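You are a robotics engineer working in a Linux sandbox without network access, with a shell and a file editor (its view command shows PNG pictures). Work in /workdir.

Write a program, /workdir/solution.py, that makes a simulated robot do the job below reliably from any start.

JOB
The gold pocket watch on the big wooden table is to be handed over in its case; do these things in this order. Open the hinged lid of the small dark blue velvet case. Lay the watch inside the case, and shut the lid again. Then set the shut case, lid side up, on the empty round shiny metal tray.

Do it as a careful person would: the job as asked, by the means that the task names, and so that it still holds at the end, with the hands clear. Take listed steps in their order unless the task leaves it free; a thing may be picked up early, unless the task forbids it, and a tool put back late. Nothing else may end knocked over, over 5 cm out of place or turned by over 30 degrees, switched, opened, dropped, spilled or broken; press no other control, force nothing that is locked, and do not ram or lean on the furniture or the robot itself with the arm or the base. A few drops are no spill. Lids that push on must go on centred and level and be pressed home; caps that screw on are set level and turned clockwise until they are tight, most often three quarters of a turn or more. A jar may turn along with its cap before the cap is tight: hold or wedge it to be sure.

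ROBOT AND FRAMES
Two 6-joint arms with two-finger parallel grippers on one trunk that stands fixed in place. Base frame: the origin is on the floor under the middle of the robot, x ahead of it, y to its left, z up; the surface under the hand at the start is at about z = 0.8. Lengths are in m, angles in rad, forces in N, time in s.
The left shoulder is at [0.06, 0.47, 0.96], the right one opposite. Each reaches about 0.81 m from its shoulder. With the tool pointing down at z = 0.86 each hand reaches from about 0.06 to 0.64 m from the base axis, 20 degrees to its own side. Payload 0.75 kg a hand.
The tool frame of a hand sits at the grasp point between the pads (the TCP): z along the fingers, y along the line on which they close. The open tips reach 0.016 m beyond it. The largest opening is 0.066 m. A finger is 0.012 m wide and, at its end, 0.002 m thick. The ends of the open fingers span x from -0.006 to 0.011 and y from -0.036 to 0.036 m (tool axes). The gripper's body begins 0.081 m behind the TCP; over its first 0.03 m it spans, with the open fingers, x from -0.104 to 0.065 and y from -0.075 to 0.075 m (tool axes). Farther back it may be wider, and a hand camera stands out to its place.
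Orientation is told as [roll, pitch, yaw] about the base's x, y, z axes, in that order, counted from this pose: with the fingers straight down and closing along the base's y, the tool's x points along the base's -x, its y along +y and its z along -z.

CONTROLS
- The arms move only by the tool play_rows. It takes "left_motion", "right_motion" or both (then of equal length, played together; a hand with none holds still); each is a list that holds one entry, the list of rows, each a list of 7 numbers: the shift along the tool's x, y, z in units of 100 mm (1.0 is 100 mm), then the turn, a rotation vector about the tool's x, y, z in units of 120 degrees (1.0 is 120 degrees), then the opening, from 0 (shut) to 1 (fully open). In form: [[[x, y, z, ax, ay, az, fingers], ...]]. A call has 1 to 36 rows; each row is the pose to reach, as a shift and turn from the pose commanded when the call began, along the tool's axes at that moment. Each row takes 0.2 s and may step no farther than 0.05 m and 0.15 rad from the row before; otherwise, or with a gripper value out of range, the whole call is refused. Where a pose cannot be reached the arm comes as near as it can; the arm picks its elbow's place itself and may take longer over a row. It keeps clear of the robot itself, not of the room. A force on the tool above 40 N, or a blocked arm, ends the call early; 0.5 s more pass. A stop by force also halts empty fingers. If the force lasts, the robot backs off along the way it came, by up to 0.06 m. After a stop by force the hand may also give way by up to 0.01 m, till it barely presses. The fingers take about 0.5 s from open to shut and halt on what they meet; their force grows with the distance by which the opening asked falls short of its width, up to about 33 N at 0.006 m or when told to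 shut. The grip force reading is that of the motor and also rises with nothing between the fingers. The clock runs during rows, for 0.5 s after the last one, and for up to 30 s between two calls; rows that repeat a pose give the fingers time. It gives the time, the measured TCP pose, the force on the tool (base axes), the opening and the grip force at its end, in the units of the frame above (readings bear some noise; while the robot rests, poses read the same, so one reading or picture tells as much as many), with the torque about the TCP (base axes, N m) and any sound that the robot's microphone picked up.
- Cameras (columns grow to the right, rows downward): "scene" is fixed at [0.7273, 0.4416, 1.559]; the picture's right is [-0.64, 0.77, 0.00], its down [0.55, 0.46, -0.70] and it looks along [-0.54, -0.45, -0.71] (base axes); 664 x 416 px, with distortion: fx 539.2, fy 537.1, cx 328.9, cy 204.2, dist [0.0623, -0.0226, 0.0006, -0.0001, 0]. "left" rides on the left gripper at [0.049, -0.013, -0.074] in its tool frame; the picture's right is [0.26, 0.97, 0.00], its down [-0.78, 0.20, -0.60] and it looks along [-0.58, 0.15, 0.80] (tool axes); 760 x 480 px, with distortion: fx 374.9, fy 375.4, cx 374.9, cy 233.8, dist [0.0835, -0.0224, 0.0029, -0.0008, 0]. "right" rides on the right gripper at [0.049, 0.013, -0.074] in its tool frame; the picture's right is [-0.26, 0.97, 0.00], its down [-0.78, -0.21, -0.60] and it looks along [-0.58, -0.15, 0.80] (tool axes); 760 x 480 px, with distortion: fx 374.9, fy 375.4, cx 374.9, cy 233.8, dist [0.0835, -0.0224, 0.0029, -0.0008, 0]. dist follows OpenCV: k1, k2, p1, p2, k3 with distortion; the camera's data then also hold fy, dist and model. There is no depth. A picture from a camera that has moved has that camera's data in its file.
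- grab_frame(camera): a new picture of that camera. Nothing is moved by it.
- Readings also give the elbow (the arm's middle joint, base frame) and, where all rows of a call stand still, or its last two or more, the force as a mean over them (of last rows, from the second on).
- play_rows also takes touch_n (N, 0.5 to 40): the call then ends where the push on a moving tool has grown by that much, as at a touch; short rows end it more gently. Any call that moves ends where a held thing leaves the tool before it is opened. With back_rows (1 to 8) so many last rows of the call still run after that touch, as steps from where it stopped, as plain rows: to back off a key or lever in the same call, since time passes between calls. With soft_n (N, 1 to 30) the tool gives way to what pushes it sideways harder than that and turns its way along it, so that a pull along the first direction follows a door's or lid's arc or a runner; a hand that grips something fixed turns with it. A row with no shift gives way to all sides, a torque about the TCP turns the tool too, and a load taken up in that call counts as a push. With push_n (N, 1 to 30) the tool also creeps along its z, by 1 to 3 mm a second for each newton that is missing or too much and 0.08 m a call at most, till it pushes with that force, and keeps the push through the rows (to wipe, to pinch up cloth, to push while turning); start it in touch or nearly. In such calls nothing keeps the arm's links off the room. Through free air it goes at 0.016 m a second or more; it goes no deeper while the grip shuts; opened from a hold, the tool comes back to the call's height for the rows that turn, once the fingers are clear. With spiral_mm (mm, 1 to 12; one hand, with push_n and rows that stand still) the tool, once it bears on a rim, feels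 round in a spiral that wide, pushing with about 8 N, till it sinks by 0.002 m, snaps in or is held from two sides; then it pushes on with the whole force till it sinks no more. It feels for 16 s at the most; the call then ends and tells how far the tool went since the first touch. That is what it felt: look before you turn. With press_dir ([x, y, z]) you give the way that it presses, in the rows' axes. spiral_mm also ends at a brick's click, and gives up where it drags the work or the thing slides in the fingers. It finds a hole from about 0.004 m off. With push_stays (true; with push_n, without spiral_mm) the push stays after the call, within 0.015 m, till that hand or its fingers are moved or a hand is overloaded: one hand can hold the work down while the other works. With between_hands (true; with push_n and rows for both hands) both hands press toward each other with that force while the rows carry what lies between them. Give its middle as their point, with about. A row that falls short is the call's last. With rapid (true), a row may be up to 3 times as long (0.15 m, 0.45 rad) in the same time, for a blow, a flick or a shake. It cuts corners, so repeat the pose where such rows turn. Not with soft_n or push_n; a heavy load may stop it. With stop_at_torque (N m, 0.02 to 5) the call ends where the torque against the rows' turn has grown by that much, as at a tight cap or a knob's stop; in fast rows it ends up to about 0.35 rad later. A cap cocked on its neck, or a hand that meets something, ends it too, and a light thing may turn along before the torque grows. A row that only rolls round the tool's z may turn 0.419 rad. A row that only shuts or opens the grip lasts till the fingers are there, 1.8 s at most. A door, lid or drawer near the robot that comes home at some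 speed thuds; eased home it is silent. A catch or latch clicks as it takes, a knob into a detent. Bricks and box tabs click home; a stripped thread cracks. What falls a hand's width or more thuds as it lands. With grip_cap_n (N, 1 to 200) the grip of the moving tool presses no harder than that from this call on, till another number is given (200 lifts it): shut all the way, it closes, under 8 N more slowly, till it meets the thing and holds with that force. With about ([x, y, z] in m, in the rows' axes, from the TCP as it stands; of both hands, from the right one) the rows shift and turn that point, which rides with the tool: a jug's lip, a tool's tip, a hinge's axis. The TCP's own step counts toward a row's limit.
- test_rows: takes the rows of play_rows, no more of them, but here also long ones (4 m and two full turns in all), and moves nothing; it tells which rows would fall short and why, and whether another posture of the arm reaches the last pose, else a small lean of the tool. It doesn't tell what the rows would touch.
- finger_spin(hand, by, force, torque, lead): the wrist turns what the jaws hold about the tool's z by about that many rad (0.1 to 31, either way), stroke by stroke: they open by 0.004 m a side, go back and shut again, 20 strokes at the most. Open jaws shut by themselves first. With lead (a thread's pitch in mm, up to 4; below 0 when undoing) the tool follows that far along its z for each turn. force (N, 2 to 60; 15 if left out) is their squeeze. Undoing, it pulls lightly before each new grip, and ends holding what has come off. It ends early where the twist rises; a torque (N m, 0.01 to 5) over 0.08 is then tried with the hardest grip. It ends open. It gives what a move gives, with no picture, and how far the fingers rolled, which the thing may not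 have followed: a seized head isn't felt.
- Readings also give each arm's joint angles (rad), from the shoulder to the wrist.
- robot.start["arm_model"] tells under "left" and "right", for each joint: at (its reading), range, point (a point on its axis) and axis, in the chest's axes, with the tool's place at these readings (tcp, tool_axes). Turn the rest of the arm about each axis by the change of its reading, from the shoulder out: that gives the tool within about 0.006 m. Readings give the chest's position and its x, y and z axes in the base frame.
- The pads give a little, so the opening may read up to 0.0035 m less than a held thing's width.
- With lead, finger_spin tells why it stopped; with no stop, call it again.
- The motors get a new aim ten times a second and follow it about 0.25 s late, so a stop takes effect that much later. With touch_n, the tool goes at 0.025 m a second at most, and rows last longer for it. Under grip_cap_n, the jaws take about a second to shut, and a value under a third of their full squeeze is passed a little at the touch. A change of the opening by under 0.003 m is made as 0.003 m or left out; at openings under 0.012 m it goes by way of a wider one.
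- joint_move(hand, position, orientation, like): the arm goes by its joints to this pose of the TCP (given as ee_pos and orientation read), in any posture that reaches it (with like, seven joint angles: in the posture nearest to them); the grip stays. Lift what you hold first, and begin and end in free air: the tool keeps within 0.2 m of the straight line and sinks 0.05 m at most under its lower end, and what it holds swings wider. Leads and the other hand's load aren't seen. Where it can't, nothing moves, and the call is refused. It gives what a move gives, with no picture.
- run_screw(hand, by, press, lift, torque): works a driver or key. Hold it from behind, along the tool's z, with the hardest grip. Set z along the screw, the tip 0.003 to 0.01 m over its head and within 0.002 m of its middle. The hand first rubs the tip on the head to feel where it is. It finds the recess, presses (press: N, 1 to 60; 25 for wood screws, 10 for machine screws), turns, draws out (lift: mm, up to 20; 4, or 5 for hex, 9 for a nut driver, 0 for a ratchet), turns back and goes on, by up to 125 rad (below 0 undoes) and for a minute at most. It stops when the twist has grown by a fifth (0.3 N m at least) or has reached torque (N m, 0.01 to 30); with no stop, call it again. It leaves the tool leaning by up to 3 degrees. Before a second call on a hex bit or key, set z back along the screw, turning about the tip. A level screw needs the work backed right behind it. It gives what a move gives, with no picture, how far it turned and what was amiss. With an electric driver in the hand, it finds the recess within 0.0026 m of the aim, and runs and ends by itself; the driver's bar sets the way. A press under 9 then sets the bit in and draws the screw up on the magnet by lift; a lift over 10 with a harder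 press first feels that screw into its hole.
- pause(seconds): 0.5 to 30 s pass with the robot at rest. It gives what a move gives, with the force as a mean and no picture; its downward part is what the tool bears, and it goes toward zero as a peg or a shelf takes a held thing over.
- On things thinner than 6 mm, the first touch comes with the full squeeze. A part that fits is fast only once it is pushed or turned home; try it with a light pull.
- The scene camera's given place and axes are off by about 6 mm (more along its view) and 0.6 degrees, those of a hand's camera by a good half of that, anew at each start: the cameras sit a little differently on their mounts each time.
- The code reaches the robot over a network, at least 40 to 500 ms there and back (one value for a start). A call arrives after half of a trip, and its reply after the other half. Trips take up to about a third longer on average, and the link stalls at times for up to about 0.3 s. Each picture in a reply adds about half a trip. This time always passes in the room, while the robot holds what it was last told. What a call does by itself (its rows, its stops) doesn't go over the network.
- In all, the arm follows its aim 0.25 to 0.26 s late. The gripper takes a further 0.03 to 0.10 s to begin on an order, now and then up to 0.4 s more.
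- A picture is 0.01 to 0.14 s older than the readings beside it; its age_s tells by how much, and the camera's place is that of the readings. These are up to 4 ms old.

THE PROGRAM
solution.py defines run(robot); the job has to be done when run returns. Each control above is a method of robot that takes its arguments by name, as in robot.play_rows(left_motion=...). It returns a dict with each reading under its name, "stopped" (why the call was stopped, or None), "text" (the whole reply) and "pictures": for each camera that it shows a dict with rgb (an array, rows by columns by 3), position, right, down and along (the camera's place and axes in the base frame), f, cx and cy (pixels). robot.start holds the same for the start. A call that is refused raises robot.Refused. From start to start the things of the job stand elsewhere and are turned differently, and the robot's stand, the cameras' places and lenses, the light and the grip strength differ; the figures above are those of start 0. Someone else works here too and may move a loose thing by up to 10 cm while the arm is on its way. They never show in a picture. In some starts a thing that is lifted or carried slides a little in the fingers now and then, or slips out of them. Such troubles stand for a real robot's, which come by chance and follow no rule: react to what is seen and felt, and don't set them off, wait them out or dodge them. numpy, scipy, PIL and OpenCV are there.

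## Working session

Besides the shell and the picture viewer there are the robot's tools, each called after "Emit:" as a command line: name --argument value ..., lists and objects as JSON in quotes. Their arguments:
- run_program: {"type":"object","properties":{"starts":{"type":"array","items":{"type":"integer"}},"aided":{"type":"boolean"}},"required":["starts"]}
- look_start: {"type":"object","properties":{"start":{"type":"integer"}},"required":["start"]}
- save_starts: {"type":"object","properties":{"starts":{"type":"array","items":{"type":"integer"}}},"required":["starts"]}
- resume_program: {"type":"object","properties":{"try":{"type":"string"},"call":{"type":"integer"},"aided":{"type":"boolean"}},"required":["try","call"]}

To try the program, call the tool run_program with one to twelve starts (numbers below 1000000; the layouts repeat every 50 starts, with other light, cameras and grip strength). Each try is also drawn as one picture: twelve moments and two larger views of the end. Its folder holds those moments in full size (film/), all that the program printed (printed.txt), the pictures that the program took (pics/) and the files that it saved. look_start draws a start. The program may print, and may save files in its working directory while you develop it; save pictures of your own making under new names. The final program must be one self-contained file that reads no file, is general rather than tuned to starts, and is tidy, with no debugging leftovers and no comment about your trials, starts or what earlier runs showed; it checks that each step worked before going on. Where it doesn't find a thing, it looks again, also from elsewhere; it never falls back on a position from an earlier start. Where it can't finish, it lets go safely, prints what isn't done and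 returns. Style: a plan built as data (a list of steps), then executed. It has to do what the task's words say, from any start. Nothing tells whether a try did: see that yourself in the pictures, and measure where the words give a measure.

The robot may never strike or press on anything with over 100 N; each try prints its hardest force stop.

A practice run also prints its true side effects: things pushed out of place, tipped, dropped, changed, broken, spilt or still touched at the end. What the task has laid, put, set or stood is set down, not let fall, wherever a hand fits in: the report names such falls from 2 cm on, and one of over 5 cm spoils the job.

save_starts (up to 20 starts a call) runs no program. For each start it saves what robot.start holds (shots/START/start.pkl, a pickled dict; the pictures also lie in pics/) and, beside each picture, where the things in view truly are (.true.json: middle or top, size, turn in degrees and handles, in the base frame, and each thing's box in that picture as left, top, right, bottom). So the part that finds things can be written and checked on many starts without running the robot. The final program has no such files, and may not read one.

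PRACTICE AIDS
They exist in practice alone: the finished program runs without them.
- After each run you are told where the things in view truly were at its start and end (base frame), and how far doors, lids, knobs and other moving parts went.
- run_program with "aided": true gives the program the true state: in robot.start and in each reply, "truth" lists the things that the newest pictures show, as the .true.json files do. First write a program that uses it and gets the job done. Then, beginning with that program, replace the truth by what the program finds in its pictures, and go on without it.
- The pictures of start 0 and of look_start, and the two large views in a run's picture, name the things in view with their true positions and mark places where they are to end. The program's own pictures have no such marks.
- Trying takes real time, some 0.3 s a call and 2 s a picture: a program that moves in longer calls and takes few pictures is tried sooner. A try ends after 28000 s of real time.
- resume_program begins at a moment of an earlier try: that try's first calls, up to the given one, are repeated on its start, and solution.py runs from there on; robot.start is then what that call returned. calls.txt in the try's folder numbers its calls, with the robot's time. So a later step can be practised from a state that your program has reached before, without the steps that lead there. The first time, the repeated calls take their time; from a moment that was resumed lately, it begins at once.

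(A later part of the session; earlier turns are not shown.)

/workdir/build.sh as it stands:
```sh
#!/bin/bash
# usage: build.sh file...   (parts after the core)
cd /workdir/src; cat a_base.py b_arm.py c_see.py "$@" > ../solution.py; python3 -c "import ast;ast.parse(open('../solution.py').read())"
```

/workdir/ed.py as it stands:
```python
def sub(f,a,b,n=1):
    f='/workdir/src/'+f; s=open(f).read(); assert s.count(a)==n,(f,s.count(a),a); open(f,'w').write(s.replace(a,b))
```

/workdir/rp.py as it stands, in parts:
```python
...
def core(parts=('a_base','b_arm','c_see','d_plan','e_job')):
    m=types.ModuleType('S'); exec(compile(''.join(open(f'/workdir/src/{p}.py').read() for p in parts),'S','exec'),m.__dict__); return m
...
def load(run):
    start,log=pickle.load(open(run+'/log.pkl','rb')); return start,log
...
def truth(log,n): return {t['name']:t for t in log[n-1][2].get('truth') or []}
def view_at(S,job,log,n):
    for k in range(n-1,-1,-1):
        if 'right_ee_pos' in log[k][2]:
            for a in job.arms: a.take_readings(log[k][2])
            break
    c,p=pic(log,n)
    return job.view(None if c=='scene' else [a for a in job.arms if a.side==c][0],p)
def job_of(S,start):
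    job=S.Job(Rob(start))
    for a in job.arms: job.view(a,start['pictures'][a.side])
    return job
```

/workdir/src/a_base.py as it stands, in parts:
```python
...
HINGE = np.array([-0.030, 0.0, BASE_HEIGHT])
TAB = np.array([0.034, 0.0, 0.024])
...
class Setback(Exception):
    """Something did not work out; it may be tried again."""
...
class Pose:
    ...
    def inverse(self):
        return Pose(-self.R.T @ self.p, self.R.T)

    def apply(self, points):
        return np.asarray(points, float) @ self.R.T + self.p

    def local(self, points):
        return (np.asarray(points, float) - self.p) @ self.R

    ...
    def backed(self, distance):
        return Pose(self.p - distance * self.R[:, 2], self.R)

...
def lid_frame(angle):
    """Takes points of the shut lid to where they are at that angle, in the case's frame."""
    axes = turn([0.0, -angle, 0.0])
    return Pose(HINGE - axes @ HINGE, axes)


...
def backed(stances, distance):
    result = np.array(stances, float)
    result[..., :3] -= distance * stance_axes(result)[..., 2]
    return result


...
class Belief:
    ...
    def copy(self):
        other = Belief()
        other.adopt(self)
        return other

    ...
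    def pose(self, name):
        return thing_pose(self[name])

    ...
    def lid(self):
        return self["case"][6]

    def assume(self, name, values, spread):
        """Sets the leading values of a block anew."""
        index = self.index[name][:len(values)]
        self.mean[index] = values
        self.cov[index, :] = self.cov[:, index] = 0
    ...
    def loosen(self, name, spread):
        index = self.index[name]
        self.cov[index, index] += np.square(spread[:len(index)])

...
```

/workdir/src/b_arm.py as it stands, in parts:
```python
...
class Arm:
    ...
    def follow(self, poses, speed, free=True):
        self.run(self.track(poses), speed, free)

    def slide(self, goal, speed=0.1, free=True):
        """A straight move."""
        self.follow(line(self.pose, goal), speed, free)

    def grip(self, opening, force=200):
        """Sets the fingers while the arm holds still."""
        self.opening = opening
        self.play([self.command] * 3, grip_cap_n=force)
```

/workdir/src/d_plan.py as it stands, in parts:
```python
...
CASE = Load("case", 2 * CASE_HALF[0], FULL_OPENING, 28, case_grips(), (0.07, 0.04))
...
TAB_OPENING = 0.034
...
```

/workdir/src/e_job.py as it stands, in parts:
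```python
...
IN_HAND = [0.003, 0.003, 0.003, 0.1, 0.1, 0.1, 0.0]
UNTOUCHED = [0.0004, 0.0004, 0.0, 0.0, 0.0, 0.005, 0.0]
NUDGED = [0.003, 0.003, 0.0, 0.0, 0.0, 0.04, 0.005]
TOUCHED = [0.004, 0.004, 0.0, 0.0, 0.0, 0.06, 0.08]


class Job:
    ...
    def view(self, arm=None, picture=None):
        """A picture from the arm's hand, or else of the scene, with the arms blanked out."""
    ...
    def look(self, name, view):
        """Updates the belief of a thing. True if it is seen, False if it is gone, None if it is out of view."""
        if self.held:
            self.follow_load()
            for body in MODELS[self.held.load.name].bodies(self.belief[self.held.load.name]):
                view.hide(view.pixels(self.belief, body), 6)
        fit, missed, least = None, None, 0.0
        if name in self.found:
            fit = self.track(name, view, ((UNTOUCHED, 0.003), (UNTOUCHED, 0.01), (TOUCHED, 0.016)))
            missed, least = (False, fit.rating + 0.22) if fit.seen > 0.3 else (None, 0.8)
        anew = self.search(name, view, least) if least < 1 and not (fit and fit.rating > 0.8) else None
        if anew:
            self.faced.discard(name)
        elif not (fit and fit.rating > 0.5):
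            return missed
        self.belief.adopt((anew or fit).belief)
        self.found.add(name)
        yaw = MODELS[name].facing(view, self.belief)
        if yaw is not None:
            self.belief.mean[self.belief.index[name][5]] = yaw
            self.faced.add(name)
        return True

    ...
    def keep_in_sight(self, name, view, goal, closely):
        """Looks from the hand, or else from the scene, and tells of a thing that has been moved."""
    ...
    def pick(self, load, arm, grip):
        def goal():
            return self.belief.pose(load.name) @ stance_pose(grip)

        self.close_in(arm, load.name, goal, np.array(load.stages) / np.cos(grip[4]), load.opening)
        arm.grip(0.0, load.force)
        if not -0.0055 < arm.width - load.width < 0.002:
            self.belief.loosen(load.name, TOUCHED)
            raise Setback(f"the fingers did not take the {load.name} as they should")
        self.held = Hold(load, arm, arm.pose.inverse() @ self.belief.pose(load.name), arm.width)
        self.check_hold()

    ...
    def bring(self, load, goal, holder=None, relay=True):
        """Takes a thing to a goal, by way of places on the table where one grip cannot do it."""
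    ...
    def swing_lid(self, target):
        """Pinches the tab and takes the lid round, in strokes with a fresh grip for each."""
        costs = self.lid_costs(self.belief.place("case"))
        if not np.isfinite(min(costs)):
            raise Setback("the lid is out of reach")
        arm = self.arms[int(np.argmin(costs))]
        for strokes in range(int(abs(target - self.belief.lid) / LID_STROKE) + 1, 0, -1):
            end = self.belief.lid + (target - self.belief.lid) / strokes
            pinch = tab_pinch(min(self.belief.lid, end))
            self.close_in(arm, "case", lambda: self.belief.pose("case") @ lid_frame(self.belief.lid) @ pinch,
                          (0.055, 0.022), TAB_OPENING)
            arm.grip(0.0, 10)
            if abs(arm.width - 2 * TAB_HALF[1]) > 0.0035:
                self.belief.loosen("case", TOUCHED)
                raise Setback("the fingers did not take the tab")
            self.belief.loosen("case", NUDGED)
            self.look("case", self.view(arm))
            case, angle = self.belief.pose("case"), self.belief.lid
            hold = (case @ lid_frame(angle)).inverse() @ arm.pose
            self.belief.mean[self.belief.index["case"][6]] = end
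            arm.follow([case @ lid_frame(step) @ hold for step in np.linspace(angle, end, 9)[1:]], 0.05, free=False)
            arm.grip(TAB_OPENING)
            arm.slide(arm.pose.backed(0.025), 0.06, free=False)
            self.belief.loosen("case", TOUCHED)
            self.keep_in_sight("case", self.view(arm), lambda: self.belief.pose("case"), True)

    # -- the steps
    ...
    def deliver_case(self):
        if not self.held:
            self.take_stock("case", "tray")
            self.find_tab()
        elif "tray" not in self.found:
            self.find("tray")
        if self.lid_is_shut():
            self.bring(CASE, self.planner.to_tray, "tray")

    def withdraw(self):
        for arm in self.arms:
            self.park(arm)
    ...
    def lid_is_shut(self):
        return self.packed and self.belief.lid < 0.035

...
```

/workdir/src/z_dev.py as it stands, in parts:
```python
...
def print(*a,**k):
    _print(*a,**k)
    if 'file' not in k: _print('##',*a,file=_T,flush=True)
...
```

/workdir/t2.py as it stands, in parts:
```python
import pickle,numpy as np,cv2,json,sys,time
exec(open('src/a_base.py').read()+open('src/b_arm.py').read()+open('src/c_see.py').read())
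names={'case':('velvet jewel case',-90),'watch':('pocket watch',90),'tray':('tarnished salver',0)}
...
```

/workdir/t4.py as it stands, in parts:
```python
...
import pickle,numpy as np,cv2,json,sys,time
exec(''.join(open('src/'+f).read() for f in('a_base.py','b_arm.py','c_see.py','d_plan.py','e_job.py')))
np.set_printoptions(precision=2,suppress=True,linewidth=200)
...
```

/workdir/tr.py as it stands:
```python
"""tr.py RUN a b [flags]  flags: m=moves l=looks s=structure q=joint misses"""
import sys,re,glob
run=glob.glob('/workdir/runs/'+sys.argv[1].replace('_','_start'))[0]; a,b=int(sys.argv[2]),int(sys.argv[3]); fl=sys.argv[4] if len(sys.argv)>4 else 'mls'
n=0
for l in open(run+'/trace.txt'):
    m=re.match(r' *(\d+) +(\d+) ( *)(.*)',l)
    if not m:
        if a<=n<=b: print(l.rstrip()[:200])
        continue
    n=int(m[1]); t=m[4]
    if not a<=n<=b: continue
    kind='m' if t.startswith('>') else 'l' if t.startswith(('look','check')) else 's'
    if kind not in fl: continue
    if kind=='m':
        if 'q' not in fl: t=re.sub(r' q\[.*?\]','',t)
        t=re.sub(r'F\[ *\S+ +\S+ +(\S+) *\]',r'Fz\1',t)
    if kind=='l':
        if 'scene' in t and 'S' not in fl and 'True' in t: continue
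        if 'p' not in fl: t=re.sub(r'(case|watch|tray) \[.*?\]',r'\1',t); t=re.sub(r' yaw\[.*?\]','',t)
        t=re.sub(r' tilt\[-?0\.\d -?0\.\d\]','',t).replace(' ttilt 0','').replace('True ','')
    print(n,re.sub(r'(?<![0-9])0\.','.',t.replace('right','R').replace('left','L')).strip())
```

```bash
cd /workdir; python3 tr.py 012_11 112 135 lsm | cut -c1-230; echo; python3 tr.py 011_3 1 12 lsm | cut -c1-230; cat rp.py
```

```text
112 look R 1.00/.40/.6 case lid[46.1] ERR[.2 6.9 -.0] [.3] tlid 47.0
113 > R [369.2 -140.2 820.7][1.8 27.8] miss[-.2 .6 1.9] Fz4.2
114 grip (.034,) -> 33.7 f .2
115 > R [380.4 -139.3 841.2][2.3 27.6] miss[-.7 .5 -1.2] Fz.4
116 look R .98/.67/1.1 case lid[-1.7] ERR[.9 7.7 -.0] [.6] tlid -.0
117 > R [384.6 -139.1 921.1][2.4 13.6] miss[-.0 -.1 1.1] Fz1.2
118 find_tab
118 move case cost 1.7 L grip[.0 17.0 7.0][-90.0 -24.0] to[350.9 257.6 804.0][345.0] final True (.0s)
118 pick case L
118 close_in L case
118 hover L
120 > R [292.0 -453.2 1051.2][179.9 3.1] miss[1.3 .3 -.2] Fz5.8
121 > L [330.1 -74.1 918.6][-88.7 -23.9] miss[-1.1 -.2 -1.3] Fz.2
122 look L .99/.48/1.9 case lid[-1.0] ERR[.2 6.4 -.0] [.4] tlid -.0
123 > L [331.2 -93.4 875.7][-88.4 -23.9] miss[.5 1.0 -1.2] Fz1.2
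124 look L .98/.58/4.9 .98/.52/2.3 case lid[-9.9] ERR[2.0 7.3 .0] [.5] tlid -.0
125 > L [333.7 -107.2 846.7][-88.5 -24.2] miss[.6 -.3 -.2] Fz-.3
126 look L .99/.52/2.6 case lid[-10.0] ERR[1.8 7.1 .0] [.7] tlid -.0
127 > L [332.9 -107.5 846.1][-88.2 -24.1] miss[.3 -.4 -.9] Fz-1.5
128 look L .98/.52/1.9 case lid[-9.3] ERR[2.1 7.3 .0] [.8] tlid -.0
129 > L [332.8 -125.1 808.4][-88.2 -24.2] miss[-.6 -.2 1.4] Fz2.1
130 look L .54/.37/2.2 .96/.36/2.6 case lid[-2.6] ERR[1.5 6.1 .0] [1.6] tlid -.0
131 > L [332.9 -125.0 806.4][-87.6 -23.6] miss[.3 .9 -.6] Fz-4.4
132 look L .97/.32/.6 case lid[-2.1] ERR[1.5 6.1 .0] [1.5] tlid -.0
133 grip (.0, 28) -> 59.6 f 26.4
134 check L  .98/.29/.4 case tilt[.8 -1.9] lid[-2.1] ERR[1.3 6.0 -.7] [1.1] tlid -.0 grip[.2 18.0 7.1][-89.6 -24.4] w59.6
134 lift
135 > L [332.6 -123.0 836.4][-87.5 -22.9] miss[-.3 1.8 -6.2] Fz-10.9

4 > R [283.2 -466.3 1046.7][180.0 1.3] miss[-2.3 3.5 -.1] Fz6.2
5 > L [284.5 468.2 1046.2][-179.9 1.2] miss[-.5 -1.9 -.8] Fz5.4
7 find_tab
8 > R [392.0 -161.9 910.7][96.9 25.5] miss[2.1 -.1 .6] Fz-1.9
9 look R 1.00/1.00/3.0 case lid[.0] ERR[-1.3 -5.0 .0] [-.5] tlid -.0
9 move case cost .1 R grip[.0 -23.9 5.0][-90.0 .0] to[360.0 -240.0 800.0][280.0] final True (.4s)
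9 move case cost .1 R grip[.0 -23.9 5.0][-90.0 .0] to[360.0 -240.0 800.0][280.0] final True (.4s)
9 pick case R
9 close_in R case
9 hover R
10 > R [380.9 -242.9 918.4][-173.8 -.1] miss[.5 -.6 -1.5] Fz-.8
11 look R 1.00/.96/1.0 case lid[.0] ERR[-.5 -5.3 .0] [-.5] tlid -.0
12 > R [382.7 -241.8 876.5][-173.5 .0] miss[.9 .2 1.5] Fz6.2
"""replay helpers: load a run's log; rebuild views"""
import pickle,sys,numpy as np,cv2,types
def core(parts=('a_base','b_arm','c_see','d_plan','e_job')):
    m=types.ModuleType('S'); exec(compile(''.join(open(f'/workdir/src/{p}.py').read() for p in parts),'S','exec'),m.__dict__); return m
class Rob:
    def __init__(s,start): s.start=start
def load(run):
    start,log=pickle.load(open(run+'/log.pkl','rb')); return start,log
def pic(log,n):
    r=log[n-1][2]; (c,p),=r['pictures'].items(); return c,{**p,'rgb':cv2.imdecode(p['rgb'],-1)}
def truth(log,n): return {t['name']:t for t in log[n-1][2].get('truth') or []}
def view_at(S,job,log,n):
    for k in range(n-1,-1,-1):
        if 'right_ee_pos' in log[k][2]:
            for a in job.arms: a.take_readings(log[k][2])
            break
    c,p=pic(log,n)
    return job.view(None if c=='scene' else [a for a in job.arms if a.side==c][0],p)
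def job_of(S,start):
    job=S.Job(Rob(start))
    for a in job.arms: job.view(a,start['pictures'][a.side])
    return job
```

```bash
cd /workdir; cat > f1.py <<'E'
from rp import *
S=core()
import glob
for run,ns in (('011_start3',(6,7)),('012_start6',(18,))):
    run='runs/'+run
    start,log=load(run); job=job_of(S,start)
    for n,kind,nm,mean,cov,found,held,mounts in pickle.load(open(run+'/priors.pkl','rb')):
        if n not in ns or nm!='case': continue
        for a,m in zip(job.arms,mounts): a.mount=m and S.Pose(*m)
        job.belief.mean=mean.copy(); v=view_at(S,job,log,n); job.belief.mean,job.belief.cov=mean.copy(),cov.copy()
        job.found.clear(); job.found|=found; job.faced=set()
        y0=np.degrees(job.belief['case'][5])
        r=job.look(nm,v)
        print(run,n,v.block,r,job.faced,y0,np.degrees(job.belief['case'][5]),truth(log,n)['velvet jewel case']['yaw']-90)
E
python3 f1.py
```

```text
runs/011_start3 6 scene True set() 96.96827596475293 96.9614525353603 -83.0
runs/011_start3 7 scene True set() 96.93827127871509 96.96572886801894 -83.0
runs/012_start6 18 right True set() 19.659978074823698 19.787955464166405 -160.0
```

```bash
cd /workdir; cat > e1.py <<'E'
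from ed import sub
sub('e_job.py','''TOUCHED = [0.004, 0.004, 0.0, 0.0, 0.0, 0.06, 0.08]
''','''SHIFTED = [0.004, 0.004, 0.0, 0.0, 0.0, 0.06, 0.0]
HANDLED = [0.004, 0.004, 0.0, 0.0, 0.0, 0.06, 0.08]
''')
sub('e_job.py','(UNTOUCHED, 0.01), (TOUCHED, 0.016)','(UNTOUCHED, 0.01), (SHIFTED, 0.016)')
sub('e_job.py','self.belief.loosen(load.name, TOUCHED)','self.belief.loosen(load.name, SHIFTED)')
sub('e_job.py','''                self.belief.loosen("case", TOUCHED)
                raise Setback("the fingers did not take the tab")''','''                self.belief.loosen("case", HANDLED)
                raise Setback("the fingers did not take the tab")''')
sub('e_job.py','''            self.belief.mean[self.belief.index["case"][6]] = end
            arm.follow([case @ lid_frame(step) @ hold for step in np.linspace(angle, end, 9)[1:]], 0.05, free=False)
            arm.grip(TAB_OPENING)
            arm.slide(arm.pose.backed(0.025), 0.06, free=False)
            self.belief.loosen("case", TOUCHED)
            self.keep_in_sight("case", self.view(arm), lambda: self.belief.pose("case"), True)
''','''            self.belief.loosen("case", HANDLED)
            try:
                arm.follow([case @ lid_frame(step) @ hold for step in np.linspace(angle, end, 9)[1:]], 0.05, False)
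            finally:
                tab = case.local((arm.pose @ hold.inverse()).apply(TAB)) - HINGE
                self.belief.lid = np.arctan2(tab[2], tab[0]) - np.arctan2(*(TAB - HINGE)[[2, 0]])
            arm.grip(TAB_OPENING)
            arm.slide(arm.pose.backed(0.025), 0.06, free=False)
            self.keep_in_sight("case", self.view(arm), lambda: self.belief.pose("case"), True)
''')
sub('e_job.py','''        self.belief.loosen("case", TOUCHED)
        self.belief.loosen("watch", IN_HAND)''','''        self.belief.loosen("case", HANDLED)
        self.belief.loosen("watch", IN_HAND)''')
sub('e_job.py','''        if self.lid_is_shut():
            self.bring(CASE, self.planner.to_tray, "tray")
''','''        if self.lid_is_shut():
            self.bring(CASE, self.planner.to_tray, "tray")
        elif self.belief.lid > 0.2:
            self.packed = False
''')
sub('a_base.py','''        return self["case"][6]
''','''        return self["case"][6]

    @lid.setter
    def lid(self, angle):
        self.mean[self.index["case"][6]] = angle
''')
E
python3 e1.py; grep -n "TOUCHED" src/e_job.py | grep -v UNTOUCHED; grep -n "look\|> " runs/012_start11/trace.txt | sed -n 1,2p | cut -c1-100; python3 tr.py 012_11 96 117 lsm | cut -c1-200
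```

```text
1:  3     2 look scene True 1.00/1.00/0.9 0.35/1.00/1.1 0.39/1.00/1.0 case [320.8 -133.7 800.0] tilt
2:  3     2 look scene True 0.92/1.00/0.1 watch [290.7 -16.9 800.0] tilt[0.0 -0.0] yaw[-59.9] ERR[4.
96 look R .99/.60/.7 case lid[95.3] ERR[.0 6.6 -.0] [.2] tlid 96.1
97 > R [294.1 -141.0 885.1][.1 -20.0] miss[-.7 -.5 .4] Fz5.3
98 look R .99/.52/1.0 case lid[95.4] ERR[.1 6.5 -.0] [.1] tlid 96.1
99 grip (.0, 10) -> 15.7 f 8.2
100 look R .99/.46/1.6 case lid[95.7] ERR[.1 6.9 -.0] [.4] tlid 96.5
101 > R [345.3 -140.7 870.0][.8 28.0] miss[.9 .5 .5] Fz.9
102 grip (.034,) -> 34.4 f .1
103 > R [359.6 -141.3 891.1][.7 27.8] miss[2.0 -.7 -.6] Fz-2.3
104 look R .86/.55/.5 case lid[46.3] ERR[.7 7.2 -.0] [1.0] tlid 46.4
104 close_in R case
105 > R [343.0 -138.0 891.1][2.2 -18.4] miss[.1 1.4 .5] Fz-2.1
106 look R 1.00/.63/.9 case lid[46.3] ERR[.5 6.8 -.0] [.7] tlid 46.4
107 > R [342.9 -139.5 890.8][1.7 -18.6] miss[-.0 .3 .3] Fz-4.4
108 look R 1.00/.62/.6 case lid[46.2] ERR[.6 6.8 -.0] [.7] tlid 46.4
109 > R [351.1 -140.6 869.1][1.6 -18.2] miss[1.2 -.9 -.4] Fz4.2
110 look R 1.00/.51/.5 case lid[46.2] ERR[.7 6.6 -.0] [.6] tlid 47.2
111 grip (.0, 10) -> 15.5 f 9.6
112 look R 1.00/.40/.6 case lid[46.1] ERR[.2 6.9 -.0] [.3] tlid 47.0
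113 > R [369.2 -140.2 820.7][1.8 27.8] miss[-.2 .6 1.9] Fz4.2
114 grip (.034,) -> 33.7 f .2
115 > R [380.4 -139.3 841.2][2.3 27.6] miss[-.7 .5 -1.2] Fz.4
116 look R .98/.67/1.1 case lid[-1.7] ERR[.9 7.7 -.0] [.6] tlid -.0
117 > R [384.6 -139.1 921.1][2.4 13.6] miss[-.0 -.1 1.1] Fz1.2
```

```bash
cd /workdir; ./build.sh d_plan.py e_job.py z_dev.py
```

```text
(no output)
```

Emit:
run_program --starts '[2,13,14,15,16,17,18,19,20,21,22,23]' --aided true

```text
start 2: the program ran to its end; ended at 242 s after 166 calls; force stops 0; side effects: none; picture: runs/013_start2/film.png
truly, at the start (base frame, m): jewel case lid middle [0.498, -0.159, 0.829], turned to -0.0 degrees (shut 0.0, open 100.0); pocket watch middle [0.385, -0.122, 0.806], turned 118.0 degrees; jewel case inside top [0.498, -0.159, 0.806], turned 119.0 degrees; velvet jewel case middle [0.498, -0.159, 0.811], turned 119.0 degrees; tarnished salver middle [0.358, 0.175, 0.808], turned -73.0 degrees; napkin ring middle [0.37, -0.4, 0.813], turned 90.0 degrees; leather coaster middle [0.625, -0.31, 0.803], turned 90.0 degrees; leather coaster middle [0.625, -0.41, 0.803], turned 90.0 degrees; leather coaster middle [0.625, -0.21, 0.803], turned 90.0 degrees; juice glass middle [0.65, 0.13, 0.843], turned 90.0 degrees; candle lighter middle [0.615, -0.62, 0.81], turned -90.0 degrees; walnut middle [0.644, -0.009, 0.82], turned -45.0 degrees; walnut middle [0.644, -0.051, 0.82], turned 50.0 degrees; walnut middle [0.68, 0.012, 0.82], turned -78.0 degrees; nut dish middle [0.68, -0.03, 0.81], turned 90.0 degrees; walnut middle [0.68, -0.072, 0.82], turned 102.0 degrees
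truly, at the end (base frame, m): jewel case lid middle [0.358, 0.173, 0.833], turned to -0.0 degrees (shut 0.0, open 100.0); jewel case inside top [0.359, 0.173, 0.81], turned -150.0 degrees; velvet jewel case middle [0.359, 0.173, 0.815], turned -150.0 degrees; tarnished salver middle [0.358, 0.175, 0.808], turned -73.0 degrees; napkin ring middle [0.37, -0.4, 0.813], turned 90.0 degrees; lighter trigger middle [0.615, -0.592, 0.823], slid to -0.0 (shut 0.0, open 0.005); candle lighter middle [0.615, -0.62, 0.81], turned -90.0 degrees; leather coaster middle [0.625, -0.41, 0.803], turned 90.0 degrees
truly, parts that move: jewel case lid turns from 0 (shut) to 100 (open) degrees: -0 at the start, -0 to 100 on the way, -0 at the end; lighter trigger slides from 0 (shut) to 5 (open) mm: -0 at the start, -0 to -0 on the way, -0 at the end
Done: the watch is in its shut case on the tray.
calls 166 t 242 real 835 near (0.042, 'leather coaster')

start 13: the program ran to its end; ended at 178 s after 99 calls; force stops 0; side effects: none; picture: runs/013_start13/film.png
truly, at the start (base frame, m): jewel case lid middle [0.403, -0.228, 0.829], turned to -0.0 degrees (shut 0.0, open 100.0); pocket watch middle [0.451, -0.061, 0.806], turned 3.0 degrees; jewel case inside top [0.403, -0.228, 0.806], turned 128.0 degrees; velvet jewel case middle [0.403, -0.228, 0.811], turned 128.0 degrees; tarnished salver middle [0.468, 0.121, 0.808], turned 178.0 degrees; napkin ring middle [0.37, -0.4, 0.813], turned 90.0 degrees; leather coaster middle [0.625, -0.41, 0.803], turned 90.0 degrees; leather coaster middle [0.625, -0.31, 0.803], turned 90.0 degrees; lighter trigger middle [0.615, -0.592, 0.823], slid to -0.0 (shut 0.0, open 0.005); candle lighter middle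 [0.615, -0.62, 0.81], turned -90.0 degrees; leather coaster middle [0.625, -0.21, 0.803], turned 90.0 degrees; walnut middle [0.644, -0.009, 0.82], turned -45.0 degrees; juice glass middle [0.65, 0.13, 0.843], turned 90.0 degrees; walnut middle [0.644, -0.051, 0.82], turned 50.0 degrees
truly, at the end (base frame, m): jewel case lid middle [0.38, -0.222, 0.848], turned to 44.3 degrees (shut 0.0, open 100.0); pocket watch middle [0.451, -0.061, 0.806], turned 3.0 degrees; jewel case inside top [0.393, -0.226, 0.806], turned 71.0 degrees; velvet jewel case middle [0.393, -0.226, 0.811], turned 71.0 degrees; tarnished salver middle [0.468, 0.121, 0.808], turned 178.0 degrees; napkin ring middle [0.37, -0.4, 0.813], turned 90.0 degrees; lighter trigger middle [0.615, -0.592, 0.823], slid to -0.0 (shut 0.0, open 0.005); candle lighter middle [0.615, -0.62, 0.81], turned -90.0 degrees; leather coaster middle [0.625, -0.41, 0.803], turned 90.0 degrees
truly, parts that move: jewel case lid turns from 0 (shut) to 100 (open) degrees: -0 at the start, -0 to 48.6 on the way, 44.3 at the end; lighter trigger slides from 0 (shut) to 5 (open) mm: -0 at the start, -0 to -0 on the way, -0 at the end
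open the lid: the right arm cannot reach along its path
open the lid: the case is not as it was
open the lid: the case is not as it was
open the lid: the case is not as it was
open the lid: the case is not as it was
open the lid: the case is not as it was
open the lid: the case is not as it was
open the lid: the case is not as it was
Not done: open the lid; lay the watch in the case; shut the lid; set the case on the tray; take the hands away
calls 99 t 178 real 519 near (0.077, 'leather coaster')

start 14: the program ran to its end; ended at 228 s after 165 calls; force stops 0; side effects: none; picture: runs/013_start14/film.png
truly, at the start (base frame, m): jewel case lid middle [0.349, -0.233, 0.829], turned to -0.0 degrees (shut 0.0, open 100.0); pocket watch middle [0.334, -0.08, 0.806], turned -5.0 degrees; jewel case inside top [0.349, -0.233, 0.806], turned 94.0 degrees; velvet jewel case middle [0.349, -0.233, 0.811], turned 94.0 degrees; tarnished salver middle [0.458, 0.133, 0.808], turned 5.0 degrees; napkin ring middle [0.37, -0.45, 0.813], turned 90.0 degrees; leather coaster middle [0.625, -0.36, 0.803], turned 90.0 degrees; leather coaster middle [0.625, -0.46, 0.803], turned 90.0 degrees; leather coaster middle [0.625, -0.26, 0.803], turned 90.0 degrees; juice glass middle [0.65, 0.08, 0.843], turned 90.0 degrees; walnut middle [0.644, -0.059, 0.82], turned -45.0 degrees; walnut middle [0.644, -0.101, 0.82], turned 50.0 degrees; walnut middle [0.68, -0.038, 0.82], turned -78.0 degrees; nut dish middle [0.68, -0.08, 0.81], turned 90.0 degrees; candle lighter middle [0.615, -0.67, 0.81], turned -90.0 degrees; walnut middle [0.716, -0.059, 0.82], turned -130.0 degrees
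truly, at the end (base frame, m): jewel case lid middle [0.459, 0.132, 0.833], turned to -0.0 degrees (shut 0.0, open 100.0); jewel case inside top [0.459, 0.131, 0.81], turned -180.0 degrees; velvet jewel case middle [0.459, 0.131, 0.815], turned -180.0 degrees; tarnished salver middle [0.458, 0.133, 0.808], turned 5.0 degrees; napkin ring middle [0.37, -0.45, 0.813], turned 90.0 degrees; leather coaster middle [0.625, -0.46, 0.803], turned 90.0 degrees; leather coaster middle [0.625, -0.36, 0.803], turned 90.0 degrees; lighter trigger middle [0.615, -0.642, 0.823], slid to -0.0 (shut 0.0, open 0.005); candle lighter middle [0.615, -0.67, 0.81], turned -90.0 degrees
truly, parts that move: jewel case lid turns from 0 (shut) to 100 (open) degrees: -0 at the start, -0 to 93.4 on the way, -0 at the end; lighter trigger slides from 0 (shut) to 5 (open) mm: -0 at the start, -0 to -0 on the way, -0 at the end
Done: the watch is in its shut case on the tray.
calls 165 t 228 real 744 near (0.102, 'napkin ring')

start 15: the program ran to its end; ended at 270 s after 204 calls; force stops 0; side effects: none; picture: runs/013_start15/film.png
truly, at the start (base frame, m): jewel case lid middle [0.538, -0.142, 0.829], turned to -0.0 degrees (shut 0.0, open 100.0); pocket watch middle [0.416, -0.185, 0.806], turned -116.0 degrees; jewel case inside top [0.538, -0.142, 0.806], turned 83.0 degrees; velvet jewel case middle [0.538, -0.142, 0.811], turned 83.0 degrees; tarnished salver middle [0.432, 0.217, 0.808], turned -49.0 degrees; juice glass middle [0.65, 0.08, 0.843], turned 90.0 degrees; walnut middle [0.644, -0.059, 0.82], turned -45.0 degrees; walnut middle [0.644, -0.101, 0.82], turned 50.0 degrees; walnut middle [0.68, -0.038, 0.82], turned -78.0 degrees;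 nut dish middle [0.68, -0.08, 0.81], turned 90.0 degrees; orange half middle [0.68, 0.22, 0.826], turned 90.0 degrees; napkin ring middle [0.37, -0.45, 0.813], turned 90.0 degrees; orange half middle [0.646, 0.28, 0.826], turned 90.0 degrees; walnut middle [0.68, -0.122, 0.82], turned 102.0 degrees; walnut middle [0.716, -0.059, 0.82], turned -130.0 degrees; side plate middle [0.68, 0.26, 0.81], turned 90.0 degrees
truly, at the end (base frame, m): jewel case lid middle [0.433, 0.216, 0.833], turned to -0.0 degrees (shut 0.0, open 100.0); jewel case inside top [0.434, 0.216, 0.81], turned -90.0 degrees; velvet jewel case middle [0.434, 0.216, 0.815], turned -90.0 degrees; tarnished salver middle [0.432, 0.217, 0.808], turned -49.0 degrees; napkin ring middle [0.37, -0.45, 0.813], turned 90.0 degrees; leather coaster middle [0.625, -0.46, 0.803], turned 90.0 degrees; leather coaster middle [0.625, -0.36, 0.803], turned 90.0 degrees; lighter trigger middle [0.615, -0.642, 0.823], slid to -0.0 (shut 0.0, open 0.005); candle lighter middle [0.615, -0.67, 0.81], turned -90.0 degrees
truly, parts that move: jewel case lid turns from 0 (shut) to 100 (open) degrees: -0 at the start, -0 to 95.5 on the way, -0 at the end; lighter trigger slides from 0 (shut) to 5 (open) mm: -0 at the start, -0 to -0 on the way, -0 at the end
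open the lid: the case does not show where it was
set the case on the tray: the right arm was stopped: stopped in row 16 (right hand): the held thing left the tool; the commanded pose is now the measured one
set the case on the tray: the case does not show between the fingers
set the case on the tray: the case does not show between the fingers
Done: the watch is in its shut case on the tray.
calls 204 t 270 real 882 near (0.049, 'nut dish')

start 16: the program ran to its end; ended at 262 s after 176 calls; force stops 0; side effects: none; picture: runs/013_start16/film.png
truly, at the start (base frame, m): jewel case lid middle [0.477, -0.102, 0.829], turned to -0.0 degrees (shut 0.0, open 100.0); pocket watch middle [0.391, -0.158, 0.806], turned -93.0 degrees; jewel case inside top [0.477, -0.102, 0.806], turned 76.0 degrees; velvet jewel case middle [0.477, -0.102, 0.811], turned 76.0 degrees; tarnished salver middle [0.315, 0.161, 0.808], turned 93.0 degrees; leather coaster middle [0.575, -0.26, 0.803], turned 90.0 degrees; juice glass middle [0.6, 0.08, 0.843], turned 90.0 degrees; walnut middle [0.594, -0.101, 0.82], turned 50.0 degrees; napkin ring middle [0.32, -0.45, 0.813], turned 90.0 degrees; walnut middle [0.594, -0.059, 0.82], turned -45.0 degrees; leather coaster middle [0.575, -0.36, 0.803], turned 90.0 degrees; walnut middle [0.63, -0.122, 0.82], turned 102.0 degrees; orange half middle [0.596, 0.28, 0.826], turned 90.0 degrees; nut dish middle [0.63, -0.08, 0.81], turned 90.0 degrees; orange half middle [0.63, 0.22, 0.826], turned 90.0 degrees; walnut middle [0.63, -0.038, 0.82], turned -78.0 degrees
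truly, at the end (base frame, m): jewel case lid middle [0.313, 0.159, 0.833], turned to -0.0 degrees (shut 0.0, open 100.0); jewel case inside top [0.313, 0.159, 0.81], turned -179.0 degrees; velvet jewel case middle [0.313, 0.159, 0.815], turned -179.0 degrees; tarnished salver middle [0.315, 0.161, 0.808], turned 93.0 degrees; napkin ring middle [0.32, -0.45, 0.813], turned 90.0 degrees; leather coaster middle [0.575, -0.46, 0.803], turned 90.0 degrees; leather coaster middle [0.575, -0.36, 0.803], turned 90.0 degrees; candle lighter middle [0.565, -0.67, 0.81], turned -90.0 degrees; water jug middle [0.64, 0.62, 0.905], turned -70.0 degrees; orange half middle [0.596, 0.28, 0.826], turned 90.0 degrees; leather coaster middle [0.575, -0.26, 0.803], turned 90.0 degrees
truly, parts that move: jewel case lid turns from 0 (shut) to 100 (open) degrees: -0 at the start, -0 to 97.7 on the way, -0 at the end
set the case on the tray: the case does not show between the fingers
set the case on the tray: the case does not show between the fingers
set the case on the tray: the case does not show between the fingers
Done: the watch is in its shut case on the tray.
calls 176 t 262 real 887 near (0.044, 'nut dish')

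start 17: the program ran to its end; ended at 207 s after 126 calls; force stops 0; side effects: none; picture: runs/013_start17/film.png
truly, at the start (base frame, m): jewel case lid middle [0.377, -0.255, 0.829], turned to -0.0 degrees (shut 0.0, open 100.0); pocket watch middle [0.251, 0.008, 0.806], turned -104.0 degrees; jewel case inside top [0.377, -0.255, 0.806], turned -116.0 degrees; velvet jewel case middle [0.377, -0.255, 0.811], turned -116.0 degrees; tarnished salver middle [0.417, 0.07, 0.808], turned -86.0 degrees; napkin ring middle [0.32, -0.4, 0.813], turned 90.0 degrees; walnut middle [0.594, -0.009, 0.82], turned -45.0 degrees; walnut middle [0.594, -0.051, 0.82], turned 50.0 degrees; juice glass middle [0.6, 0.13, 0.843], turned 90.0 degrees; walnut middle [0.63, 0.012, 0.82], turned -78.0 degrees; nut dish middle [0.63, -0.03, 0.81], turned 90.0 degrees; walnut middle [0.63, -0.072, 0.82], turned 102.0 degrees; walnut middle [0.666, -0.009, 0.82], turned -130.0 degrees; leather coaster middle [0.575, -0.41, 0.803], turned 90.0 degrees; walnut middle [0.666, -0.051, 0.82], turned 135.0 degrees; leather coaster middle [0.575, -0.21, 0.803], turned 90.0 degrees
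truly, at the end (base frame, m): jewel case lid middle [0.417, 0.069, 0.833], turned to -0.0 degrees (shut 0.0, open 100.0); jewel case inside top [0.417, 0.069, 0.81], turned 30.0 degrees; velvet jewel case middle [0.417, 0.069, 0.815], turned 30.0 degrees; tarnished salver middle [0.417, 0.07, 0.808], turned -85.0 degrees; napkin ring middle [0.32, -0.4, 0.813], turned 90.0 degrees; lighter trigger middle [0.565, -0.592, 0.823], slid to -0.0 (shut 0.0, open 0.005); candle lighter middle [0.565, -0.62, 0.81], turned -90.0 degrees; leather coaster middle [0.575, -0.41, 0.803], turned 90.0 degrees; orange half middle [0.596, 0.33, 0.826], turned 90.0 degrees; leather coaster middle [0.575, -0.31, 0.803], turned 90.0 degrees
truly, parts that move: jewel case lid turns from 0 (shut) to 100 (open) degrees: -0 at the start, -0 to 95.2 on the way, -0 at the end; lighter trigger slides from 0 (shut) to 5 (open) mm: -0 at the start, -0 to -0 on the way, -0 at the end
Done: the watch is in its shut case on the tray.
calls 126 t 206 real 600 near (0.056, 'leather coaster')

start 18: the program ran to its end; ended at 261 s after 159 calls; force stops 0; side effects: none; picture: runs/013_start18/film.png
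truly, at the start (base frame, m): jewel case lid middle [0.458, -0.177, 0.829], turned to -0.0 degrees (shut 0.0, open 100.0); pocket watch middle [0.315, -0.16, 0.806], turned 75.0 degrees; jewel case inside top [0.458, -0.177, 0.806], turned 48.0 degrees; velvet jewel case middle [0.458, -0.177, 0.811], turned 48.0 degrees; tarnished salver middle [0.349, 0.209, 0.808], turned 154.0 degrees; juice glass middle [0.6, 0.08, 0.843], turned 90.0 degrees; walnut middle [0.594, -0.059, 0.82], turned -45.0 degrees; walnut middle [0.594, -0.1, 0.82], turned 50.0 degrees; walnut middle [0.63, -0.038, 0.82], turned -78.0 degrees; napkin ring middle [0.32, -0.45, 0.813], turned 90.0 degrees; nut dish middle [0.63, -0.08, 0.81], turned 90.0 degrees; orange half middle [0.63, 0.22, 0.826], turned 90.0 degrees; leather coaster middle [0.575, -0.26, 0.803], turned 90.0 degrees; orange half middle [0.595, 0.28, 0.826], turned 90.0 degrees; walnut middle [0.63, -0.121, 0.82], turned 102.0 degrees; walnut middle [0.666, -0.059, 0.82], turned -130.0 degrees
truly, at the end (base frame, m): jewel case lid middle [0.349, 0.209, 0.833], turned to -0.0 degrees (shut 0.0, open 100.0); jewel case inside top [0.349, 0.209, 0.81], turned 74.0 degrees; velvet jewel case middle [0.349, 0.209, 0.815], turned 74.0 degrees; tarnished salver middle [0.349, 0.209, 0.808], turned 154.0 degrees; napkin ring middle [0.32, -0.45, 0.813], turned 90.0 degrees; leather coaster middle [0.575, -0.46, 0.803], turned 90.0 degrees; leather coaster middle [0.575, -0.36, 0.803], turned 90.0 degrees; lighter trigger middle [0.565, -0.642, 0.823], slid to -0.0 (shut 0.0, open 0.005); candle lighter middle [0.565, -0.67, 0.81], turned -90.0 degrees; leather coaster middle [0.575, -0.26, 0.803], turned 90.0 degrees
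truly, parts that move: jewel case lid turns from 0 (shut) to 100 (open) degrees: -0 at the start, -0 to 93.9 on the way, -0 at the end; lighter trigger slides from 0 (shut) to 5 (open) mm: -0 at the start, -0 to -0 on the way, -0 at the end
Done: the watch is in its shut case on the tray.
calls 159 t 261 real 757 near (0.053, 'leather coaster')

start 19: the program ran to its end; ended at 196 s after 147 calls; force stops 0; side effects: none; picture: runs/013_start19/film.png
truly, at the start (base frame, m): jewel case lid middle [0.386, -0.198, 0.829], turned to -0.0 degrees (shut 0.0, open 100.0); pocket watch middle [0.287, -0.163, 0.806], turned -164.0 degrees; jewel case inside top [0.386, -0.198, 0.806], turned -28.0 degrees; velvet jewel case middle [0.386, -0.198, 0.811], turned -28.0 degrees; tarnished salver middle [0.356, 0.24, 0.808], turned -82.0 degrees; napkin ring middle [0.32, -0.45, 0.813], turned 90.0 degrees; juice glass middle [0.6, 0.08, 0.843], turned 90.0 degrees; walnut middle [0.594, -0.059, 0.82], turned -45.0 degrees; walnut middle [0.594, -0.101, 0.82], turned 50.0 degrees; walnut middle [0.63, -0.038, 0.82], turned -78.0 degrees; leather coaster middle [0.575, -0.36, 0.803], turned 90.0 degrees; leather coaster middle [0.575, -0.26, 0.803], turned 90.0 degrees; nut dish middle [0.63, -0.08, 0.81], turned 90.0 degrees; orange half middle [0.63, 0.22, 0.826], turned 90.0 degrees; walnut middle [0.63, -0.122, 0.82], turned 102.0 degrees; walnut middle [0.666, -0.059, 0.82], turned -130.0 degrees
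truly, at the end (base frame, m): jewel case lid middle [0.427, -0.154, 0.851], turned to 97.9 degrees (shut 0.0, open 100.0); pocket watch middle [0.429, -0.201, 0.821], turned -146.0 degrees; jewel case inside top [0.409, -0.19, 0.806], turned -27.0 degrees; velvet jewel case middle [0.409, -0.19, 0.811], turned -27.0 degrees; tarnished salver middle [0.356, 0.24, 0.808], turned -82.0 degrees; napkin ring middle [0.32, -0.45, 0.813], turned 90.0 degrees; leather coaster middle [0.575, -0.46, 0.803], turned 90.0 degrees; leather coaster middle [0.575, -0.36, 0.803], turned 90.0 degrees; lighter trigger middle [0.565, -0.642, 0.823], slid to -0.0 (shut 0.0, open 0.005); candle lighter middle [0.565, -0.67, 0.81], turned -90.0 degrees; water jug middle [0.64, 0.62, 0.905], turned -70.0 degrees; leather coaster middle [0.575, -0.26, 0.803], turned 90.0 degrees; orange half middle [0.596, 0.28, 0.826], turned 90.0 degrees
truly, parts that move: jewel case lid turns from 0 (shut) to 100 (open) degrees: -0 at the start, -0 to 97.9 on the way, 97.9 at the end; lighter trigger slides from 0 (shut) to 5 (open) mm: -0 at the start, -0 to -0 on the way, -0 at the end
lay the watch in the case: the case does not show where it was
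lay the watch in the case: the case does not show where it was
lay the watch in the case: the case does not show where it was
lay the watch in the case: the case does not show where it was
lay the watch in the case: the case does not show where it was
lay the watch in the case: the case does not show where it was
lay the watch in the case: the case does not show where it was
lay the watch in the case: the case does not show where it was
Not done: lay the watch in the case; shut the lid; set the case on the tray; take the hands away
calls 147 t 196 real 629 near (0.086, 'leather coaster')

start 20: the program ran to its end; ended at 248 s after 176 calls; force stops 0; side effects: none; picture: runs/013_start20/film.png
truly, at the start (base frame, m): jewel case lid middle [0.416, -0.167, 0.829], turned to -0.0 degrees (shut 0.0, open 100.0); pocket watch middle [0.498, -0.019, 0.806], turned -72.0 degrees; jewel case inside top [0.416, -0.167, 0.806], turned 20.0 degrees; velvet jewel case middle [0.416, -0.167, 0.811], turned 20.0 degrees; tarnished salver middle [0.355, 0.018, 0.808], turned 89.0 degrees; walnut middle [0.594, -0.009, 0.82], turned -45.0 degrees; napkin ring middle [0.32, -0.4, 0.813], turned 90.0 degrees; walnut middle [0.594, -0.051, 0.82], turned 50.0 degrees; juice glass middle [0.6, 0.13, 0.843], turned 90.0 degrees; walnut middle [0.63, 0.012, 0.82], turned -78.0 degrees; nut dish middle [0.63, -0.03, 0.81], turned 90.0 degrees; walnut middle [0.63, -0.072, 0.82], turned 102.0 degrees; leather coaster middle [0.575, -0.21, 0.803], turned 90.0 degrees; leather coaster middle [0.575, -0.31, 0.803], turned 90.0 degrees; walnut middle [0.666, -0.009, 0.82], turned -130.0 degrees; walnut middle [0.666, -0.051, 0.82], turned 135.0 degrees
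truly, at the end (base frame, m): jewel case lid middle [0.357, 0.018, 0.833], turned to -0.0 degrees (shut 0.0, open 100.0); pocket watch middle [0.356, 0.018, 0.816], turned -43.0 degrees; jewel case inside top [0.357, 0.018, 0.81], turned 15.0 degrees; velvet jewel case middle [0.357, 0.018, 0.815], turned 15.0 degrees; tarnished salver middle [0.355, 0.018, 0.808], turned 89.0 degrees; napkin ring middle [0.32, -0.4, 0.813], turned 90.0 degrees; lighter trigger middle [0.565, -0.592, 0.823], slid to -0.0 (shut 0.0, open 0.005); candle lighter middle [0.565, -0.62, 0.81], turned -90.0 degrees; leather coaster middle [0.575, -0.41, 0.803], turned 90.0 degrees; orange half middle [0.596, 0.33, 0.826], turned 90.0 degrees; leather coaster middle [0.575, -0.31, 0.803], turned 90.0 degrees
truly, parts that move: jewel case lid turns from 0 (shut) to 100 (open) degrees: -0 at the start, -0 to 92.7 on the way, -0 at the end; lighter trigger slides from 0 (shut) to 5 (open) mm: -0 at the start, -0 to -0 on the way, -0 at the end
open the lid: the case is not as it was
lay the watch in the case: the right arm was stopped: stopped in row 8 (right hand): the held thing left the tool; the commanded pose is now the measured one
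Done: the watch is in its shut case on the tray.
calls 176 t 248 real 777 near (0.045, 'nut dish')

start 21: the program ran to its end; ended at 303 s after 187 calls; force stops 0; side effects: none; picture: runs/013_start21/film.png
truly, at the start (base frame, m): jewel case lid middle [0.466, -0.254, 0.829], turned to -0.0 degrees (shut 0.0, open 100.0); pocket watch middle [0.335, -0.004, 0.806], turned 145.0 degrees; jewel case inside top [0.466, -0.254, 0.806], turned 73.0 degrees; velvet jewel case middle [0.466, -0.254, 0.811], turned 73.0 degrees; tarnished salver middle [0.379, 0.205, 0.808], turned 15.0 degrees; napkin ring middle [0.32, -0.4, 0.813], turned 90.0 degrees; walnut middle [0.594, -0.009, 0.82], turned -45.0 degrees; juice glass middle [0.6, 0.13, 0.843], turned 90.0 degrees; walnut middle [0.594, -0.051, 0.82], turned 50.0 degrees; walnut middle [0.63, 0.012, 0.82], turned -78.0 degrees; nut dish middle [0.63, -0.03, 0.81], turned 90.0 degrees; walnut middle [0.63, -0.072, 0.82], turned 102.0 degrees; leather coaster middle [0.575, -0.41, 0.803], turned 90.0 degrees; leather coaster middle [0.575, -0.31, 0.803], turned 90.0 degrees; walnut middle [0.666, -0.009, 0.82], turned -130.0 degrees; walnut middle [0.666, -0.051, 0.82], turned 135.0 degrees
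truly, at the end (base frame, m): jewel case lid middle [0.39, 0.188, 0.833], turned to -0.0 degrees (shut 0.0, open 100.0); jewel case inside top [0.39, 0.188, 0.81], turned 92.0 degrees; velvet jewel case middle [0.39, 0.188, 0.815], turned 92.0 degrees; tarnished salver middle [0.379, 0.205, 0.808], turned 15.0 degrees; napkin ring middle [0.32, -0.4, 0.813], turned 90.0 degrees; lighter trigger middle [0.565, -0.592, 0.823], slid to -0.0 (shut 0.0, open 0.005); candle lighter middle [0.565, -0.62, 0.81], turned -90.0 degrees; leather coaster middle [0.575, -0.41, 0.803], turned 90.0 degrees; orange half middle [0.596, 0.33, 0.826], turned 90.0 degrees; leather coaster middle [0.575, -0.31, 0.803], turned 90.0 degrees
truly, parts that move: jewel case lid turns from 0 (shut) to 100 (open) degrees: -0 at the start, -0 to 96.3 on the way, -0 at the end; lighter trigger slides from 0 (shut) to 5 (open) mm: -0 at the start, -0 to -0 on the way, -0 at the end
open the lid: the case is not as it was
shut the lid: the fingers did not take the tab
Done: the watch is in its shut case on the tray.
calls 187 t 302 real 1005 near (0.016, 'leather coaster')

start 22: the program ran to its end; ended at 156 s after 111 calls; force stops 0; side effects: none; picture: runs/013_start22/film.png
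truly, at the start (base frame, m): jewel case lid middle [0.29, -0.117, 0.829], turned to -0.0 degrees (shut 0.0, open 100.0); pocket watch middle [0.313, -0.028, 0.806], turned 173.0 degrees; jewel case inside top [0.29, -0.117, 0.806], turned -173.0 degrees; velvet jewel case middle [0.29, -0.117, 0.811], turned -173.0 degrees; tarnished salver middle [0.343, 0.185, 0.808], turned -159.0 degrees; napkin ring middle [0.32, -0.4, 0.813], turned 90.0 degrees; juice glass middle [0.6, 0.13, 0.843], turned 90.0 degrees; leather coaster middle [0.575, -0.21, 0.803], turned 90.0 degrees; leather coaster middle [0.575, -0.31, 0.803], turned 90.0 degrees; walnut middle [0.594, -0.009, 0.82], turned -45.0 degrees; walnut middle [0.63, 0.012, 0.82], turned -78.0 degrees; leather coaster middle [0.575, -0.41, 0.803], turned 90.0 degrees; nut dish middle [0.63, -0.03, 0.81], turned 90.0 degrees; orange half middle [0.63, 0.27, 0.826], turned 90.0 degrees; orange half middle [0.596, 0.33, 0.826], turned 90.0 degrees; walnut middle [0.666, -0.009, 0.82], turned -130.0 degrees
truly, at the end (base frame, m): jewel case lid middle [0.343, 0.171, 0.833], turned to -0.0 degrees (shut 0.0, open 100.0); jewel case inside top [0.343, 0.171, 0.81], turned -120.0 degrees; velvet jewel case middle [0.343, 0.171, 0.815], turned -120.0 degrees; tarnished salver middle [0.343, 0.185, 0.808], turned -159.0 degrees; napkin ring middle [0.32, -0.4, 0.813], turned 90.0 degrees; lighter trigger middle [0.565, -0.592, 0.823], slid to -0.0 (shut 0.0, open 0.005); candle lighter middle [0.565, -0.62, 0.81], turned -90.0 degrees; leather coaster middle [0.575, -0.41, 0.803], turned 90.0 degrees; orange half middle [0.596, 0.33, 0.826], turned 90.0 degrees; water jug middle [0.64, 0.67, 0.905], turned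 -70.0 degrees
truly, parts that move: jewel case lid turns from 0 (shut) to 100 (open) degrees: -0 at the start, -0 to 97.4 on the way, -0 at the end; lighter trigger slides from 0 (shut) to 5 (open) mm: -0 at the start, -0 to -0 on the way, -0 at the end
Done: the watch is in its shut case on the tray.
calls 111 t 156 real 463 near (0.136, 'napkin ring')

start 23: the program ran to its end; ended at 259 s after 160 calls; force stops 0; side effects: none; picture: runs/013_start23/film.png
truly, at the start (base frame, m): jewel case lid middle [0.309, -0.159, 0.829], turned to -0.0 degrees (shut 0.0, open 100.0); pocket watch middle [0.436, -0.089, 0.806], turned -172.0 degrees; jewel case inside top [0.309, -0.159, 0.806], turned 126.0 degrees; velvet jewel case middle [0.309, -0.159, 0.811], turned 126.0 degrees; tarnished salver middle [0.383, 0.185, 0.808], turned 123.0 degrees; napkin ring middle [0.32, -0.4, 0.813], turned 90.0 degrees; leather coaster middle [0.575, -0.31, 0.803], turned 90.0 degrees; leather coaster middle [0.575, -0.41, 0.803], turned 90.0 degrees; leather coaster middle [0.575, -0.21, 0.803], turned 90.0 degrees; walnut middle [0.594, -0.009, 0.82], turned -45.0 degrees; walnut middle [0.594, -0.051, 0.82], turned 50.0 degrees; juice glass middle [0.6, 0.13, 0.843], turned 90.0 degrees; walnut middle [0.63, 0.012, 0.82], turned -78.0 degrees; walnut middle [0.63, -0.072, 0.82], turned 102.0 degrees; nut dish middle [0.63, -0.03, 0.81], turned 90.0 degrees; candle lighter middle [0.565, -0.62, 0.81], turned -90.0 degrees
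truly, at the end (base frame, m): jewel case lid middle [0.385, 0.184, 0.833], turned to -0.0 degrees (shut 0.0, open 100.0); pocket watch middle [0.384, 0.186, 0.816], turned -149.0 degrees; jewel case inside top [0.384, 0.184, 0.81], turned 91.0 degrees; velvet jewel case middle [0.384, 0.184, 0.815], turned 91.0 degrees; tarnished salver middle [0.383, 0.185, 0.808], turned 123.0 degrees; napkin ring middle [0.32, -0.4, 0.813], turned 90.0 degrees; lighter trigger middle [0.565, -0.592, 0.823], slid to -0.0 (shut 0.0, open 0.005); candle lighter middle [0.565, -0.62, 0.81], turned -90.0 degrees; leather coaster middle [0.575, -0.41, 0.803], turned 90.0 degrees; orange half middle [0.596, 0.33, 0.826], turned 90.0 degrees; leather coaster middle [0.575, -0.31, 0.803], turned 90.0 degrees; water jug middle [0.64, 0.67, 0.905], turned -70.0 degrees
truly, parts that move: jewel case lid turns from 0 (shut) to 100 (open) degrees: -0 at the start, -0 to 92.4 on the way, -0 at the end; lighter trigger slides from 0 (shut) to 5 (open) mm: -0 at the start, -0 to -0 on the way, -0 at the end
set the case on the tray: the case does not show between the fingers
set the case on the tray: the case does not show between the fingers
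set the case on the tray: the case does not show between the fingers
Done: the watch is in its shut case on the tray.
calls 160 t 258 real 781 near (0.064, 'walnut')
```

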